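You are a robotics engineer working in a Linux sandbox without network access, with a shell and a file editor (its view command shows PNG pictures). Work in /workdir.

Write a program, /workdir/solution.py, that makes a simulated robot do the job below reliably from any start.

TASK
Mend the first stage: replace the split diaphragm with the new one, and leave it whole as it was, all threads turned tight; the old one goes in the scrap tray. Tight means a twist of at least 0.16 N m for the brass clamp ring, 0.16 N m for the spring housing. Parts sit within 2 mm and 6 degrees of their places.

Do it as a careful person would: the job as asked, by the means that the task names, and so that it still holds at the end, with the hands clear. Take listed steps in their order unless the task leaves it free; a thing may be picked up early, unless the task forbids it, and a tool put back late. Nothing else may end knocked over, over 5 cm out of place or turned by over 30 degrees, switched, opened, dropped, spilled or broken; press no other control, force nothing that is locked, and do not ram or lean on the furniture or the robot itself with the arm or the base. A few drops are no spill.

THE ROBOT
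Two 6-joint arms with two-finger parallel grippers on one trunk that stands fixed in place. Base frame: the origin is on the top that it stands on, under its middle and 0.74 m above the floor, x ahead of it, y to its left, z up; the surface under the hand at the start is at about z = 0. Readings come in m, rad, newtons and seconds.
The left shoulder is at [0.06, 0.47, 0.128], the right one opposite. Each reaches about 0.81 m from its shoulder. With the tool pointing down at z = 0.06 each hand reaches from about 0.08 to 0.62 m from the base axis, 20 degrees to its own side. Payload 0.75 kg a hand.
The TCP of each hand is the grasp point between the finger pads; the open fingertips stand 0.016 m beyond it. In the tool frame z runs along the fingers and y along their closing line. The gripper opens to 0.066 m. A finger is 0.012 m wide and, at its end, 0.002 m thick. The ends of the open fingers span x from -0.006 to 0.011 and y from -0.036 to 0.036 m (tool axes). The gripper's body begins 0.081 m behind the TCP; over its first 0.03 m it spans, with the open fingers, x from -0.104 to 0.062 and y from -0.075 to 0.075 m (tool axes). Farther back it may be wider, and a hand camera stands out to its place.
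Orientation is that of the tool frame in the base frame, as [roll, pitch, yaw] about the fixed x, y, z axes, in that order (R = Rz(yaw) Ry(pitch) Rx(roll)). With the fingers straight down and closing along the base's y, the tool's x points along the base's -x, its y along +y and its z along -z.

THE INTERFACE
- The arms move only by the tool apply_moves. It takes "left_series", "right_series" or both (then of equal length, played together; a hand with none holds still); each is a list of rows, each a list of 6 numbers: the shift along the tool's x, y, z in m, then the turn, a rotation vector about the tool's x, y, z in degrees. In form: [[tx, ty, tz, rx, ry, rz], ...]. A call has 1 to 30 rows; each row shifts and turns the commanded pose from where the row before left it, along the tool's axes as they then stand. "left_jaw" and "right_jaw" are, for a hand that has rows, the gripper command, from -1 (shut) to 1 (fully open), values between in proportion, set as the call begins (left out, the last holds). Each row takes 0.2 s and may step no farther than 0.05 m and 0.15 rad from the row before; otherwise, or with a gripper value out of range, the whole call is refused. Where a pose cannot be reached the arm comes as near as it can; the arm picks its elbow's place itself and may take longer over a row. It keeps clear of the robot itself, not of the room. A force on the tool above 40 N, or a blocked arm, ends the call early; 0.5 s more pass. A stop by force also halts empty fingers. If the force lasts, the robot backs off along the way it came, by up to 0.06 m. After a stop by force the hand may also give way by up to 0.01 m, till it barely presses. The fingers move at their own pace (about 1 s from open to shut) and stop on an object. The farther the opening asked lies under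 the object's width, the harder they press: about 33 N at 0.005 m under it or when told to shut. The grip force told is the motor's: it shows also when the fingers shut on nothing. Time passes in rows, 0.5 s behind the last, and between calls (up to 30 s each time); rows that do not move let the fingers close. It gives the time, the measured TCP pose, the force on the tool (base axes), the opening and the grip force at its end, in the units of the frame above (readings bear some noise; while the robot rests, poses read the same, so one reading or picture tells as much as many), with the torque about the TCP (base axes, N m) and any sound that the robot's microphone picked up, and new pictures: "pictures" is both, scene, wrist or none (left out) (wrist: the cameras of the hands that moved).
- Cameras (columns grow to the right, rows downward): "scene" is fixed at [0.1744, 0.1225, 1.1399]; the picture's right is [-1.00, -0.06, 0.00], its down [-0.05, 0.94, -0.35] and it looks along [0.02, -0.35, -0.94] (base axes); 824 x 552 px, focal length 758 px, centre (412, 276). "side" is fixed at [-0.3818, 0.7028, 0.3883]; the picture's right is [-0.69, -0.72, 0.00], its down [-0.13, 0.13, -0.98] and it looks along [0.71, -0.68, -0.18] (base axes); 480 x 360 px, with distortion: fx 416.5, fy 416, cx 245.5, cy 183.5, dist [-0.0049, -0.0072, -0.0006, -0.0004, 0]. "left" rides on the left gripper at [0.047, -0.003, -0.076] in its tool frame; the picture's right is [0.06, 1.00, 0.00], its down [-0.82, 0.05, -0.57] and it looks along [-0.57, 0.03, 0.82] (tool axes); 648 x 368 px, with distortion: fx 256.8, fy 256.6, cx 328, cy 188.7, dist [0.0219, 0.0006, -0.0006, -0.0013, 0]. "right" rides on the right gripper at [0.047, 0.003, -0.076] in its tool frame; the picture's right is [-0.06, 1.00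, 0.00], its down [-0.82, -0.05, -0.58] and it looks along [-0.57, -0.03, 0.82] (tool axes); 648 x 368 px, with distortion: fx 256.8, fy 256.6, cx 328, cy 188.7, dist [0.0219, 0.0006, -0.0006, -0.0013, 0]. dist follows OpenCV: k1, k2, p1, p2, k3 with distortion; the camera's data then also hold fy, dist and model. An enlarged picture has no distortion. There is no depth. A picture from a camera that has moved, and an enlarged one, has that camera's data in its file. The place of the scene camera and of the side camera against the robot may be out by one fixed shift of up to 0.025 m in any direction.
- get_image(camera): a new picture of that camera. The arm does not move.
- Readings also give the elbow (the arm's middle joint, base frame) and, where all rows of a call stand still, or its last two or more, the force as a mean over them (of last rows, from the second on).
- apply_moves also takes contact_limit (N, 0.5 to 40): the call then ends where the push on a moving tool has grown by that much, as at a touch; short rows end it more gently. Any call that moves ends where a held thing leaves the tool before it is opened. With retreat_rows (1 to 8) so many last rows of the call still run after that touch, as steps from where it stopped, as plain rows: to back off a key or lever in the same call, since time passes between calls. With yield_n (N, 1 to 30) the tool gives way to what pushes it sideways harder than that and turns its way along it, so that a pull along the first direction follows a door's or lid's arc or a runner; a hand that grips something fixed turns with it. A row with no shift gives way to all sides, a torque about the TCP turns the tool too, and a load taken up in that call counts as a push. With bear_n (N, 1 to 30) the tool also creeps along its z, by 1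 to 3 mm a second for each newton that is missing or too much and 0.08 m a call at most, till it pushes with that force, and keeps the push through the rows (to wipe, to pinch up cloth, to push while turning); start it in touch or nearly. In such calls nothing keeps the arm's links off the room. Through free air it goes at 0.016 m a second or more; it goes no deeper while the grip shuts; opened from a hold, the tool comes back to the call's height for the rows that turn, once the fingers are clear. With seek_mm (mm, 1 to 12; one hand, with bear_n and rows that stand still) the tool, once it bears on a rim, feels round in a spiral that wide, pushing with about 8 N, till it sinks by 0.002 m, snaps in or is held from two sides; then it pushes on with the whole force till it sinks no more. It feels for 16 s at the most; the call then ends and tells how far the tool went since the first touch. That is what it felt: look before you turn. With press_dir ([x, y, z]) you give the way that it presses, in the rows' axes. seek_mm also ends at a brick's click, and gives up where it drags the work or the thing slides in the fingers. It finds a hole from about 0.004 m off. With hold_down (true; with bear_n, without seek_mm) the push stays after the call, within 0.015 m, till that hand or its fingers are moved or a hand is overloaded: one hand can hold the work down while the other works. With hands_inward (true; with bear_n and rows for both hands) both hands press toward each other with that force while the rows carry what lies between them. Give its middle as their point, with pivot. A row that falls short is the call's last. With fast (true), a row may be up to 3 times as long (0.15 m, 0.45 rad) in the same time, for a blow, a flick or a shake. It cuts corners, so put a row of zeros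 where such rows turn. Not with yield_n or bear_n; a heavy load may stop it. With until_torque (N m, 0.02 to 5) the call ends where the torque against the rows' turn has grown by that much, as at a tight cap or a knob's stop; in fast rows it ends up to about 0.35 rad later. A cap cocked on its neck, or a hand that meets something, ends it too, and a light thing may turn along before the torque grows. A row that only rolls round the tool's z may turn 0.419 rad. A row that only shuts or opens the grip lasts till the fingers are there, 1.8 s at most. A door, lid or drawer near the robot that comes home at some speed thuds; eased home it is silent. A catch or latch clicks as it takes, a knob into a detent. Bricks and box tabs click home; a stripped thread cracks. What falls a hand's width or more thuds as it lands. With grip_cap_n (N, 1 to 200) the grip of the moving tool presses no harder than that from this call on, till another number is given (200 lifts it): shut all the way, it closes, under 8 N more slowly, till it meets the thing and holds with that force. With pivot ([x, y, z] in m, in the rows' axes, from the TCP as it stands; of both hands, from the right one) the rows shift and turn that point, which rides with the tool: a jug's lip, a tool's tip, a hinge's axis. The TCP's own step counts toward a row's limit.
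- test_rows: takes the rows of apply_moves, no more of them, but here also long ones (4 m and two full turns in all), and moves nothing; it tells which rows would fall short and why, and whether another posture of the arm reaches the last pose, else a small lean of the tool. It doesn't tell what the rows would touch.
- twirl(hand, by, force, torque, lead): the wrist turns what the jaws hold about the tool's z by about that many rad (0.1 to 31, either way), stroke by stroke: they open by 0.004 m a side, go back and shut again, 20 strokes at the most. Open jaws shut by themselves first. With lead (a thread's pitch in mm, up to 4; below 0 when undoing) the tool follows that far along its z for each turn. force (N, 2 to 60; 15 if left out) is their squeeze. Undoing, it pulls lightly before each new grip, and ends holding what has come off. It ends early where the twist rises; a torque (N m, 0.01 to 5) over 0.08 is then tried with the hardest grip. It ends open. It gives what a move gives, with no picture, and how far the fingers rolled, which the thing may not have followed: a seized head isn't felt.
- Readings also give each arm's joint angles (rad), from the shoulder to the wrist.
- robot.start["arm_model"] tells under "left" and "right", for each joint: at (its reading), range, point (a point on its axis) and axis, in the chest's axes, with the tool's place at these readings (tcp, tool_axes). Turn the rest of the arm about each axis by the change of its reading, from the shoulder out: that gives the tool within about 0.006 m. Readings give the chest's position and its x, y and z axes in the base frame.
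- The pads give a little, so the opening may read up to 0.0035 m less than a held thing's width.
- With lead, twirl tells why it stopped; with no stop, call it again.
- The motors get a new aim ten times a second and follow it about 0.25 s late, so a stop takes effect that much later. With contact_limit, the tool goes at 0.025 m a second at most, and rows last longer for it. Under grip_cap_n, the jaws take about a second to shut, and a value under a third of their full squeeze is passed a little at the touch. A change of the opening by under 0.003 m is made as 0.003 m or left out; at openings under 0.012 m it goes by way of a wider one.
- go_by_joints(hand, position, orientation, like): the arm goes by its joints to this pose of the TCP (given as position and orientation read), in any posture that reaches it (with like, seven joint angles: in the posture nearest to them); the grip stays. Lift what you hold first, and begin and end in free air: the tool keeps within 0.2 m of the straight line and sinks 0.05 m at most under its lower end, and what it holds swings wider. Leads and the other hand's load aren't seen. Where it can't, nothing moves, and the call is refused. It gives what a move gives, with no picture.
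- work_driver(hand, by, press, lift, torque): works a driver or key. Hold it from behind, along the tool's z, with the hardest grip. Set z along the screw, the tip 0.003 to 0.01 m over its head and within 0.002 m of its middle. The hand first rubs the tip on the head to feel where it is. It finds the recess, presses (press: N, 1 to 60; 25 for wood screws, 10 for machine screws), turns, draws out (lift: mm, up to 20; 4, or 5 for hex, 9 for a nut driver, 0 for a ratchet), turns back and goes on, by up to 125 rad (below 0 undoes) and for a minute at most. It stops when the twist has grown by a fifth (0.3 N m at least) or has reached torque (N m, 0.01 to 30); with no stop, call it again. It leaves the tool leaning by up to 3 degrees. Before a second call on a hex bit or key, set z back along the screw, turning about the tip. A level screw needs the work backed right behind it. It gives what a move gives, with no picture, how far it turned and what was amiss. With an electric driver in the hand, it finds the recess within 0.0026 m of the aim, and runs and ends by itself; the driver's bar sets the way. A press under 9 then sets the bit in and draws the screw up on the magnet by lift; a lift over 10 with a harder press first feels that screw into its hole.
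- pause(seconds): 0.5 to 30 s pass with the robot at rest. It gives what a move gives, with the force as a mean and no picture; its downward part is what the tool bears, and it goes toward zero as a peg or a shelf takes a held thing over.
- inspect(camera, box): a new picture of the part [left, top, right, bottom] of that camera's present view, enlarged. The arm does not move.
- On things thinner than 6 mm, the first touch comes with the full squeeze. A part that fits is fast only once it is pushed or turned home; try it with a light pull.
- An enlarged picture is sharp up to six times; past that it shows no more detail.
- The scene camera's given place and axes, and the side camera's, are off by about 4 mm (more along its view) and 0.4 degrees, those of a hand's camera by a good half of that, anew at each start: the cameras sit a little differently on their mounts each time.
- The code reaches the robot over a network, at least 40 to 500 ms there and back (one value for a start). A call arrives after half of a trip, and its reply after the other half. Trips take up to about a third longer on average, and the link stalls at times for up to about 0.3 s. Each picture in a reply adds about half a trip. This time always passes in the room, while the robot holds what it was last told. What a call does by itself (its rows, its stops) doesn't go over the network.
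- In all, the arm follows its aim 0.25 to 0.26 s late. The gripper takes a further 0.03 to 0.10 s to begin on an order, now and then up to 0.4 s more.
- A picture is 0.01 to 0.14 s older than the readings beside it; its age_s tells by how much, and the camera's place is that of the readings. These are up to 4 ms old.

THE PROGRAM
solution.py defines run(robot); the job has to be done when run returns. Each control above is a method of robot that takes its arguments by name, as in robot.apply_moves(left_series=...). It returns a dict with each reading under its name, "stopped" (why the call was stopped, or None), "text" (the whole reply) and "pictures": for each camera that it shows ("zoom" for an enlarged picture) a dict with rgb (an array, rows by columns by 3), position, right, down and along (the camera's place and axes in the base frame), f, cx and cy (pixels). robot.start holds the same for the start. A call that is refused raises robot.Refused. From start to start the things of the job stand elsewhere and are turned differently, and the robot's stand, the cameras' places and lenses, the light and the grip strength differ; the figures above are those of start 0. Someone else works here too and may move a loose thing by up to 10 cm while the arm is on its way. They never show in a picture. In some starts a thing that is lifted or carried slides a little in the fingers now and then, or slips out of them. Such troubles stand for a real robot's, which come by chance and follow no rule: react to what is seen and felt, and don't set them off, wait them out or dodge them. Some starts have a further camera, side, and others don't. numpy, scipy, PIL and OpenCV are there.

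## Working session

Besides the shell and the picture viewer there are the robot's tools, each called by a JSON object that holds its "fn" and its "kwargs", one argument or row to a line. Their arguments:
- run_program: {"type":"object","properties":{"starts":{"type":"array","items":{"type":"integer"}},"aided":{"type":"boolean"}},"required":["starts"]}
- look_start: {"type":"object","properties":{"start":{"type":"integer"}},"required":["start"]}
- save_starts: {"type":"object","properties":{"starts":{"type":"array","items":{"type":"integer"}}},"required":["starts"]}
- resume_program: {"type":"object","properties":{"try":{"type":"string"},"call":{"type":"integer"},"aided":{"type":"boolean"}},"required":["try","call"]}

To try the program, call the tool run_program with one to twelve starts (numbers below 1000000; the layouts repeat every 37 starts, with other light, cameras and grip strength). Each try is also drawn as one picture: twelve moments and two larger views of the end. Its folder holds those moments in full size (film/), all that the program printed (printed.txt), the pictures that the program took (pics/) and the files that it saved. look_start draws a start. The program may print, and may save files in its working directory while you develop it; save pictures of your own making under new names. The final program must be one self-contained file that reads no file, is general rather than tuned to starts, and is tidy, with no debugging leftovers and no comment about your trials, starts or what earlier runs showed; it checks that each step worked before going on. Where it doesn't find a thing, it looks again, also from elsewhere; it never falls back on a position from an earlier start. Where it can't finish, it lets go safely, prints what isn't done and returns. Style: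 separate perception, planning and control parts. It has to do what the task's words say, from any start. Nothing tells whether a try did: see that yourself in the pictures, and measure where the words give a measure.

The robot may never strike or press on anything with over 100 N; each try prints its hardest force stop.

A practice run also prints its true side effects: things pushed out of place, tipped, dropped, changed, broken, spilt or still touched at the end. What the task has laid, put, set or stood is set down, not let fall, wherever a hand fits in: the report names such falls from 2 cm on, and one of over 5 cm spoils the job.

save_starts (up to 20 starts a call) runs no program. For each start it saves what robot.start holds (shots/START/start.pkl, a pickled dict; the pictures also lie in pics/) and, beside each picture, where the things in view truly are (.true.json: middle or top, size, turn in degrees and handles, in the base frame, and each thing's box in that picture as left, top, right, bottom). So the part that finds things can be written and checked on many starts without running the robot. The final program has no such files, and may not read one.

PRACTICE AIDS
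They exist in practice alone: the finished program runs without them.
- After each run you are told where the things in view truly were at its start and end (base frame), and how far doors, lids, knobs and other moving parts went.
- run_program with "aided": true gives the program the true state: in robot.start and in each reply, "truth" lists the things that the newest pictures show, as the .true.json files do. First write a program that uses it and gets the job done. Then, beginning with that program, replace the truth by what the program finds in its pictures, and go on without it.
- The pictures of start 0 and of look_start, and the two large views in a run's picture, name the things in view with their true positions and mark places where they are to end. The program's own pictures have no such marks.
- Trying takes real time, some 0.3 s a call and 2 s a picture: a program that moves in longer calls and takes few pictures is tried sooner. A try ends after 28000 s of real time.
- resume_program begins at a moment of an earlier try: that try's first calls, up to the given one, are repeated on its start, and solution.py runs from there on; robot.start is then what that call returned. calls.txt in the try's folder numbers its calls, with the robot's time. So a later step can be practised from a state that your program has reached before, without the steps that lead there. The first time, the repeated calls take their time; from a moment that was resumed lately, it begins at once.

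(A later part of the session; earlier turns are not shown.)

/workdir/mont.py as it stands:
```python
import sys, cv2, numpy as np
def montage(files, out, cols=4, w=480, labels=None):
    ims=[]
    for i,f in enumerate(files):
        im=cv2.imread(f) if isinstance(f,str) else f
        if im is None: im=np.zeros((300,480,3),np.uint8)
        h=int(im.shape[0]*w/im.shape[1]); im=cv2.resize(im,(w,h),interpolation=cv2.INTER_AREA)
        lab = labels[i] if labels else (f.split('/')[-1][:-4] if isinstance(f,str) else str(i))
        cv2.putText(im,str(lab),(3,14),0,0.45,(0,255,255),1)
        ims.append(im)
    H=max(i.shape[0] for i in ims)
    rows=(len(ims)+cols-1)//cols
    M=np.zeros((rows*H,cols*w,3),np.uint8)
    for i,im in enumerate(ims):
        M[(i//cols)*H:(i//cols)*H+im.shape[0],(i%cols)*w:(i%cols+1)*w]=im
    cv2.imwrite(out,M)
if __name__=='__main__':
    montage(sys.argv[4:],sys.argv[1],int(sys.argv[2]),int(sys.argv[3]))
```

{"fn": "run_program", "kwargs": {
  "starts": [1012,1013,1014,1015,1016,1017,1018,1019,1020,1021]
}}

```text
start 1012: the program ran to its end; ended at 821 s after 508 calls; force stops 0; side effects: none; picture: runs/068_start1012/film.png
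truly, at the start (base frame, m): first stage body middle [0.269, -0.35, 0.045], turned -92.0 degrees; new diaphragm middle [0.268, -0.508, 0.023], turned -81.0 degrees; spring housing middle [0.269, -0.35, 0.108], turned -92.0 degrees; reducer scrap top [0.307, -0.1, 0.004], turned -86.0 degrees; first stage leaflet middle [0.479, -0.38, 0.133], turned -93.0 degrees; new part board middle [0.264, -0.508, 0.009], turned -81.0 degrees; orange towel middle [0.248, 0.31, 0.019], its own corners [[0.218, 0.262, 0.003], [0.162, 0.346, 0.003], [0.197, 0.359, 0.04], [0.371, 0.225, 0.003]], 36% lying open; scrap tray middle [0.307, -0.1, 0.011], turned -86.0 degrees
truly, at the end (base frame, m): first stage body middle [0.267, -0.349, 0.045], turned -91.0 degrees; new diaphragm middle [0.268, -0.349, 0.091], turned 35.0 degrees; spring housing middle [0.267, -0.349, 0.108], turned -150.0 degrees; split diaphragm middle [0.295, -0.101, 0.01], turned -28.0 degrees; reducer scrap top [0.306, -0.1, 0.004], turned -86.0 degrees; first stage leaflet middle [0.479, -0.38, 0.133], turned -93.0 degrees; new part board middle [0.264, -0.508, 0.009], turned -81.0 degrees; orange towel middle [0.248, 0.31, 0.019], its own corners [[0.218, 0.262, 0.003], [0.162, 0.346, 0.003], [0.197, 0.359, 0.04], [0.371, 0.225, 0.003]], 36% lying open; scrap tray middle [0.306, -0.1, 0.011], turned -86.0 degrees
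The clamp ring is tight, at a twist of 0.40 N m.
Trying to fit the spring housing: it first had to be stood where the upright hand can take it.
The spring housing is tight, at a twist of 0.49 N m.
The first stage is mended.

start 1013: the program ran to its end; ended at 1968 s after 1463 calls; force stops 0; side effects: none; picture: runs/068_start1013/film.png
truly, at the start (base frame, m): first stage body middle [0.284, -0.302, 0.045], turned -73.0 degrees; new diaphragm middle [0.261, -0.534, 0.023], turned -73.0 degrees; spring housing middle [0.284, -0.302, 0.108], turned -73.0 degrees; reducer scrap top [0.32, -0.142, 0.004], turned -86.0 degrees; first stage leaflet middle [0.504, -0.332, 0.133], turned -90.0 degrees; orange towel middle [0.247, 0.31, 0.019], its own corners [[0.218, 0.262, 0.003], [0.162, 0.346, 0.003], [0.197, 0.359, 0.04], [0.371, 0.226, 0.003]], 36% lying open; scrap tray middle [0.32, -0.142, 0.011], turned -86.0 degrees; new part board middle [0.257, -0.535, 0.009], turned -73.0 degrees
truly, at the end (base frame, m): first stage body middle [0.283, -0.302, 0.045], turned -73.0 degrees; black spring pad middle [0.284, -0.301, 0.103], turned -77.0 degrees; main spring middle [0.284, -0.302, 0.116], turned -77.0 degrees; red spring guide middle [0.284, -0.301, 0.131], turned -78.0 degrees; brass clamp ring middle [0.283, -0.302, 0.091], turned -166.0 degrees; spring housing middle [0.41, 0.021, 0.023], turned -25.0 degrees; split diaphragm middle [0.311, -0.143, 0.01], turned -21.0 degrees; reducer scrap top [0.321, -0.142, 0.004], turned -86.0 degrees; scrap tray middle [0.321, -0.142, 0.011], turned -86.0 degrees; first stage leaflet middle [0.504, -0.332, 0.133], turned -90.0 degrees; orange towel middle [0.247, 0.31, 0.019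], its own corners [[0.218, 0.262, 0.003], [0.162, 0.346, 0.003], [0.197, 0.359, 0.04], [0.371, 0.226, 0.003]], 36% lying open; new part board middle [0.257, -0.535, 0.009], turned -73.0 degrees
The clamp ring is tight, at a twist of 0.42 N m.
Trying to fit the spring housing: it slipped out of the fingers.
Trying to fit the spring housing: it is nowhere to be found within reach.
Trying to fit the spring housing: it is nowhere to be found within reach.
Trying to fit the spring housing: it is nowhere to be found within reach.
Trying to fit the spring housing: it is nowhere to be found within reach.
Trying to fit the spring housing: the arm stopped: out of reach.
Not done: fit the spring housing.

start 1014: the program ran to its end; ended at 659 s after 494 calls; force stops 0; side effects: none; picture: runs/068_start1014/film.png
truly, at the start (base frame, m): first stage body middle [0.289, -0.329, 0.045], turned -80.0 degrees; new diaphragm middle [0.249, -0.497, 0.023], turned -67.0 degrees; spring housing middle [0.289, -0.329, 0.108], turned -80.0 degrees; reducer scrap top [0.35, -0.104, 0.004], turned -92.0 degrees; orange towel middle [0.248, 0.31, 0.019], its own corners [[0.218, 0.262, 0.003], [0.162, 0.346, 0.003], [0.197, 0.359, 0.04], [0.371, 0.225, 0.003]], 36% lying open; first stage leaflet middle [0.499, -0.407, 0.133], turned -84.0 degrees; new part board middle [0.245, -0.498, 0.009], turned -67.0 degrees
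truly, at the end (base frame, m): first stage body middle [0.288, -0.328, 0.045], turned -79.0 degrees; new diaphragm middle [0.288, -0.328, 0.091], turned -27.0 degrees; spring housing middle [0.288, -0.328, 0.108], turned 164.0 degrees; split diaphragm middle [0.335, -0.106, 0.01], turned -23.0 degrees; reducer scrap top [0.35, -0.104, 0.004], turned -92.0 degrees; first stage leaflet middle [0.499, -0.407, 0.133], turned -84.0 degrees; new part board middle [0.245, -0.499, 0.009], turned -67.0 degrees; scrap tray middle [0.35, -0.104, 0.011], turned -92.0 degrees; orange towel middle [0.248, 0.31, 0.019], its own corners [[0.218, 0.262, 0.003], [0.162, 0.346, 0.003], [0.197, 0.359, 0.04], [0.371, 0.225, 0.003]], 36% lying open
Trying to fit the clamp ring: the arm stopped: out of reach.
The clamp ring is tight, at a twist of 0.41 N m.
The spring housing is tight, at a twist of 0.35 N m.
The first stage is mended.

start 1015: the program ran to its end; ended at 849 s after 523 calls; force stops 0; side effects: none; picture: runs/068_start1015/film.png
truly, at the start (base frame, m): first stage body middle [0.28, -0.314, 0.045], turned -106.0 degrees; new diaphragm middle [0.281, -0.512, 0.023], turned -100.0 degrees; spring housing middle [0.28, -0.314, 0.108], turned -106.0 degrees; reducer scrap top [0.301, -0.146, 0.004], turned -84.0 degrees; orange towel middle [0.247, 0.31, 0.019], its own corners [[0.218, 0.262, 0.003], [0.162, 0.346, 0.003], [0.197, 0.359, 0.04], [0.371, 0.226, 0.003]], 36% lying open; first stage leaflet middle [0.493, -0.325, 0.133], turned -97.0 degrees; scrap tray middle [0.301, -0.146, 0.011], turned -84.0 degrees; new part board middle [0.277, -0.511, 0.009], turned -100.0 degrees
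truly, at the end (base frame, m): first stage body middle [0.28, -0.314, 0.045], turned -106.0 degrees; new diaphragm middle [0.281, -0.313, 0.091], turned 23.0 degrees; spring housing middle [0.28, -0.314, 0.108], turned 129.0 degrees; split diaphragm middle [0.289, -0.145, 0.01], turned -50.0 degrees; reducer scrap top [0.301, -0.146, 0.004], turned -84.0 degrees; first stage leaflet middle [0.493, -0.325, 0.133], turned -97.0 degrees; scrap tray middle [0.301, -0.146, 0.011], turned -84.0 degrees; new part board middle [0.277, -0.511, 0.009], turned -100.0 degrees; orange towel middle [0.247, 0.31, 0.019], its own corners [[0.218, 0.262, 0.003], [0.162, 0.346, 0.003], [0.197, 0.359, 0.04], [0.371, 0.226, 0.003]], 36% lying open
Trying to fit the thrust ring: it first had to be stood where the upright hand can take it.
The clamp ring is tight, at a twist of 0.38 N m.
The spring housing is tight, at a twist of 0.54 N m.
The first stage is mended.

start 1016: the program ran to its end; ended at 1681 s after 1500 calls; force stops 0; side effects: none; picture: runs/068_start1016/film.png
truly, at the start (base frame, m): first stage body middle [0.264, -0.313, 0.045], turned -109.0 degrees; new diaphragm middle [0.264, -0.519, 0.023], turned -115.0 degrees; spring housing middle [0.264, -0.313, 0.108], turned -109.0 degrees; reducer scrap top [0.308, -0.137, 0.004], turned -93.0 degrees; first stage leaflet middle [0.484, -0.398, 0.133], turned -87.0 degrees; new part board middle [0.261, -0.517, 0.009], turned -115.0 degrees; orange towel middle [0.247, 0.31, 0.019], its own corners [[0.218, 0.262, 0.003], [0.162, 0.346, 0.003], [0.197, 0.359, 0.04], [0.371, 0.226, 0.003]], 36% lying open; scrap tray middle [0.308, -0.137, 0.011], turned -93.0 degrees
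truly, at the end (base frame, m): first stage body middle [0.264, -0.313, 0.045], turned -109.0 degrees; new diaphragm middle [0.264, -0.313, 0.091], turned 11.0 degrees; white thrust ring middle [0.264, -0.313, 0.092], turned -113.0 degrees; black spring pad middle [0.264, -0.313, 0.103], turned -108.0 degrees; main spring middle [0.264, -0.313, 0.116], turned -113.0 degrees; red spring guide middle [0.263, -0.313, 0.131], turned -113.0 degrees; brass clamp ring middle [0.264, -0.313, 0.091], turned 150.0 degrees; spring housing middle [0.264, -0.099, 0.031], turned -123.0 degrees; split diaphragm middle [0.315, -0.141, 0.01], turned -65.0 degrees; reducer scrap top [0.328, -0.145, 0.004], turned -105.0 degrees; first stage leaflet middle [0.484, -0.398, 0.133], turned -87.0 degrees; scrap tray middle [0.328, -0.145, 0.011], turned -105.0 degrees; new part board middle [0.26, -0.517, 0.009], turned -115.0 degrees; orange towel middle [0.247, 0.31, 0.019], its own corners [[0.218, 0.262, 0.003], [0.162, 0.346, 0.003], [0.197, 0.359, 0.04], [0.371, 0.226, 0.003]], 36% lying open
Trying to fit the thrust ring: it slipped out of the fingers.
The clamp ring is tight, at a twist of 0.36 N m.
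Trying to fit the spring housing: it slipped out of the fingers.
Trying to fit the spring housing: it is nowhere to be found within reach.
Trying to fit the spring housing: it is nowhere to be found within reach.
Trying to fit the spring housing: it is nowhere to be found within reach.
Trying to fit the spring housing: it is nowhere to be found within reach.
Trying to fit the spring housing: it is nowhere to be found within reach.
Not done: fit the spring housing.

start 1017: the program ran to its end; ended at 805 s after 589 calls; force stops 0; side effects: none; picture: runs/068_start1017/film.png
truly, at the start (base frame, m): first stage body middle [0.284, -0.325, 0.045], turned -92.0 degrees; new diaphragm middle [0.289, -0.505, 0.023], turned -66.0 degrees; spring housing middle [0.284, -0.325, 0.108], turned -92.0 degrees; reducer scrap top [0.313, -0.112, 0.004], turned -77.0 degrees; new part board middle [0.285, -0.507, 0.009], turned -66.0 degrees; first stage leaflet middle [0.502, -0.307, 0.133], turned -85.0 degrees; orange towel middle [0.247, 0.31, 0.019], its own corners [[0.218, 0.262, 0.003], [0.162, 0.346, 0.003], [0.197, 0.359, 0.04], [0.371, 0.226, 0.003]], 36% lying open; scrap tray middle [0.313, -0.112, 0.011], turned -77.0 degrees
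truly, at the end (base frame, m): first stage body middle [0.283, -0.325, 0.045], turned -92.0 degrees; new diaphragm middle [0.283, -0.325, 0.091], turned 55.0 degrees; spring housing middle [0.283, -0.325, 0.108], turned 145.0 degrees; split diaphragm middle [0.304, -0.112, 0.01], turned -33.0 degrees; reducer scrap top [0.314, -0.111, 0.004], turned -77.0 degrees; first stage leaflet middle [0.502, -0.307, 0.133], turned -85.0 degrees; new part board middle [0.285, -0.507, 0.009], turned -66.0 degrees; scrap tray middle [0.314, -0.111, 0.011], turned -77.0 degrees; orange towel middle [0.247, 0.31, 0.019], its own corners [[0.218, 0.262, 0.003], [0.162, 0.346, 0.003], [0.197, 0.359, 0.04], [0.371, 0.226, 0.003]], 36% lying open
Trying to fit the clamp ring: it first had to be stood where the upright hand can take it.
Trying to fit the clamp ring: it does not hang true enough in the fingers for its thread.
The clamp ring is tight, at a twist of 0.41 N m.
The spring housing is tight, at a twist of 0.42 N m.
The first stage is mended.

start 1018: the program ran to its end; ended at 772 s after 461 calls; force stops 0; side effects: none; picture: runs/068_start1018/film.png
truly, at the start (base frame, m): first stage body middle [0.28, -0.325, 0.045], turned -81.0 degrees; new diaphragm middle [0.284, -0.515, 0.023], turned -93.0 degrees; spring housing middle [0.28, -0.325, 0.108], turned -81.0 degrees; reducer scrap top [0.311, -0.146, 0.004], turned -85.0 degrees; orange towel middle [0.247, 0.31, 0.019], its own corners [[0.218, 0.262, 0.003], [0.162, 0.346, 0.003], [0.197, 0.359, 0.04], [0.371, 0.226, 0.003]], 36% lying open; first stage leaflet middle [0.485, -0.339, 0.133], turned -89.0 degrees; new part board middle [0.28, -0.515, 0.009], turned -93.0 degrees
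truly, at the end (base frame, m): first stage body middle [0.28, -0.325, 0.045], turned -81.0 degrees; new diaphragm middle [0.281, -0.324, 0.091], turned 30.0 degrees; spring housing middle [0.28, -0.325, 0.108], turned 155.0 degrees; split diaphragm middle [0.296, -0.145, 0.01], turned -25.0 degrees; reducer scrap top [0.311, -0.146, 0.004], turned -85.0 degrees; first stage leaflet middle [0.485, -0.339, 0.133], turned -89.0 degrees; scrap tray middle [0.311, -0.146, 0.011], turned -85.0 degrees; new part board middle [0.279, -0.515, 0.009], turned -93.0 degrees; orange towel middle [0.247, 0.31, 0.019], its own corners [[0.218, 0.262, 0.003], [0.162, 0.346, 0.003], [0.197, 0.359, 0.04], [0.371, 0.226, 0.003]], 36% lying open
The clamp ring is tight, at a twist of 0.47 N m.
The spring housing is tight, at a twist of 0.53 N m.
The first stage is mended.

start 1019: the program ran to its end; ended at 672 s after 497 calls; force stops 0; side effects: none; picture: runs/068_start1019/film.png
truly, at the start (base frame, m): first stage body middle [0.266, -0.332, 0.045], turned -94.0 degrees; new diaphragm middle [0.28, -0.52, 0.023], turned -85.0 degrees; spring housing middle [0.266, -0.332, 0.108], turned -94.0 degrees; reducer scrap top [0.318, -0.132, 0.004], turned -68.0 degrees; first stage leaflet middle [0.505, -0.344, 0.133], turned -91.0 degrees; new part board middle [0.276, -0.52, 0.009], turned -85.0 degrees; orange towel middle [0.247, 0.31, 0.019], its own corners [[0.218, 0.262, 0.003], [0.162, 0.346, 0.003], [0.197, 0.359, 0.04], [0.371, 0.226, 0.003]], 36% lying open; scrap tray middle [0.318, -0.132, 0.011], turned -68.0 degrees
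truly, at the end (base frame, m): first stage body middle [0.262, -0.331, 0.045], turned -92.0 degrees; new diaphragm middle [0.262, -0.331, 0.091], turned 37.0 degrees; spring housing middle [0.262, -0.331, 0.108], turned 101.0 degrees; split diaphragm middle [0.309, -0.131, 0.01], turned -38.0 degrees; reducer scrap top [0.318, -0.131, 0.004], turned -68.0 degrees; first stage leaflet middle [0.505, -0.344, 0.133], turned -91.0 degrees; new part board middle [0.275, -0.52, 0.009], turned -85.0 degrees; scrap tray middle [0.318, -0.131, 0.011], turned -68.0 degrees; orange towel middle [0.247, 0.31, 0.019], its own corners [[0.218, 0.262, 0.003], [0.162, 0.346, 0.003], [0.197, 0.359, 0.04], [0.371, 0.226, 0.003]], 36% lying open
The clamp ring is tight, at a twist of 0.46 N m.
The spring housing is tight, at a twist of 0.45 N m.
The first stage is mended.

start 1020: the program ran to its end; ended at 741 s after 457 calls; force stops 0; side effects: none; picture: runs/068_start1020/film.png
truly, at the start (base frame, m): first stage body middle [0.288, -0.326, 0.045], turned -87.0 degrees; new diaphragm middle [0.251, -0.477, 0.023], turned -107.0 degrees; spring housing middle [0.288, -0.326, 0.108], turned -87.0 degrees; reducer scrap top [0.303, -0.151, 0.004], turned -73.0 degrees; first stage leaflet middle [0.51, -0.311, 0.133], turned -92.0 degrees; new part board middle [0.247, -0.476, 0.009], turned -107.0 degrees; orange towel middle [0.248, 0.31, 0.019], its own corners [[0.218, 0.262, 0.003], [0.162, 0.346, 0.003], [0.197, 0.359, 0.04], [0.371, 0.225, 0.003]], 36% lying open; scrap tray middle [0.303, -0.151, 0.011], turned -73.0 degrees
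truly, at the end (base frame, m): first stage body middle [0.287, -0.325, 0.045], turned -86.0 degrees; new diaphragm middle [0.287, -0.326, 0.091], turned -73.0 degrees; spring housing middle [0.287, -0.325, 0.108], turned 155.0 degrees; split diaphragm middle [0.294, -0.152, 0.01], turned -28.0 degrees; reducer scrap top [0.303, -0.151, 0.004], turned -73.0 degrees; first stage leaflet middle [0.51, -0.311, 0.133], turned -92.0 degrees; new part board middle [0.247, -0.476, 0.009], turned -107.0 degrees; scrap tray middle [0.303, -0.151, 0.011], turned -73.0 degrees; orange towel middle [0.248, 0.31, 0.019], its own corners [[0.218, 0.262, 0.003], [0.162, 0.346, 0.003], [0.197, 0.359, 0.04], [0.371, 0.225, 0.003]], 36% lying open
The clamp ring is tight, at a twist of 0.43 N m.
The spring housing is tight, at a twist of 0.35 N m.
The first stage is mended.

start 1021: the program ran to its end; ended at 819 s after 505 calls; force stops 0; side effects: none; picture: runs/068_start1021/film.png
truly, at the start (base frame, m): first stage body middle [0.273, -0.301, 0.045], turned -87.0 degrees; new diaphragm middle [0.256, -0.533, 0.023], turned -110.0 degrees; spring housing middle [0.273, -0.301, 0.108], turned -87.0 degrees; reducer scrap top [0.302, -0.13, 0.004], turned -84.0 degrees; orange towel middle [0.248, 0.31, 0.019], its own corners [[0.218, 0.262, 0.003], [0.162, 0.346, 0.003], [0.197, 0.359, 0.04], [0.371, 0.225, 0.003]], 36% lying open; first stage leaflet middle [0.491, -0.289, 0.133], turned -90.0 degrees; new part board middle [0.252, -0.532, 0.009], turned -110.0 degrees; scrap tray middle [0.302, -0.13, 0.011], turned -84.0 degrees
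truly, at the end (base frame, m): first stage body middle [0.271, -0.3, 0.045], turned -86.0 degrees; spring housing middle [0.271, -0.3, 0.108], turned 151.0 degrees; split diaphragm middle [0.292, -0.131, 0.01], turned -34.0 degrees; reducer scrap top [0.302, -0.129, 0.004], turned -84.0 degrees; first stage leaflet middle [0.491, -0.289, 0.133], turned -90.0 degrees; scrap tray middle [0.302, -0.129, 0.011], turned -84.0 degrees; new part board middle [0.252, -0.532, 0.009], turned -110.0 degrees; orange towel middle [0.248, 0.31, 0.019], its own corners [[0.218, 0.262, 0.003], [0.162, 0.346, 0.003], [0.197, 0.359, 0.04], [0.371, 0.225, 0.003]], 36% lying open
Trying to take off the thrust ring: it slipped out of the fingers.
The clamp ring is tight, at a twist of 0.52 N m.
The spring housing is tight, at a twist of 0.49 N m.
The first stage is mended.
```

```bash
cd /workdir && cmp solution.py final_v13.py && echo same && python3 - <<'E'
import cv2
from mont import montage
import glob
montage([sorted(glob.glob(f'runs/068_start{s}/film/*.png'))[-1] for s in (1013,1016,1020,1021)],'pics/ends.png',2,800,labels=[1013,1016,1020,1021])
E
```

```text
same
```

View /workdir/pics/ends.png

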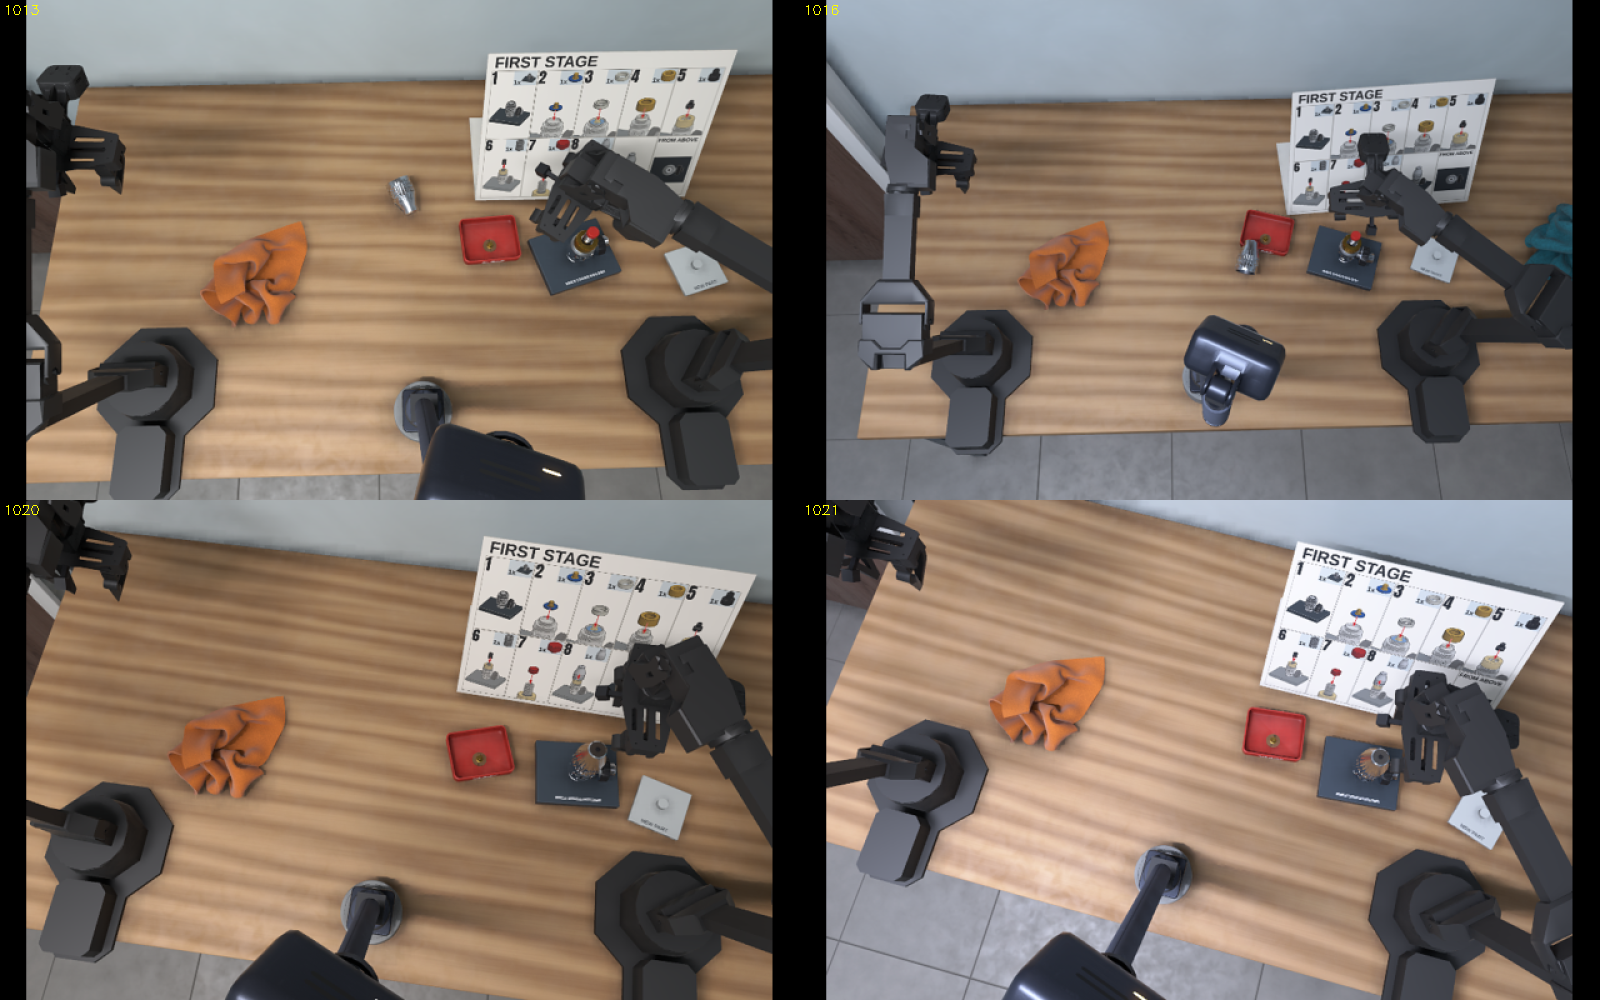

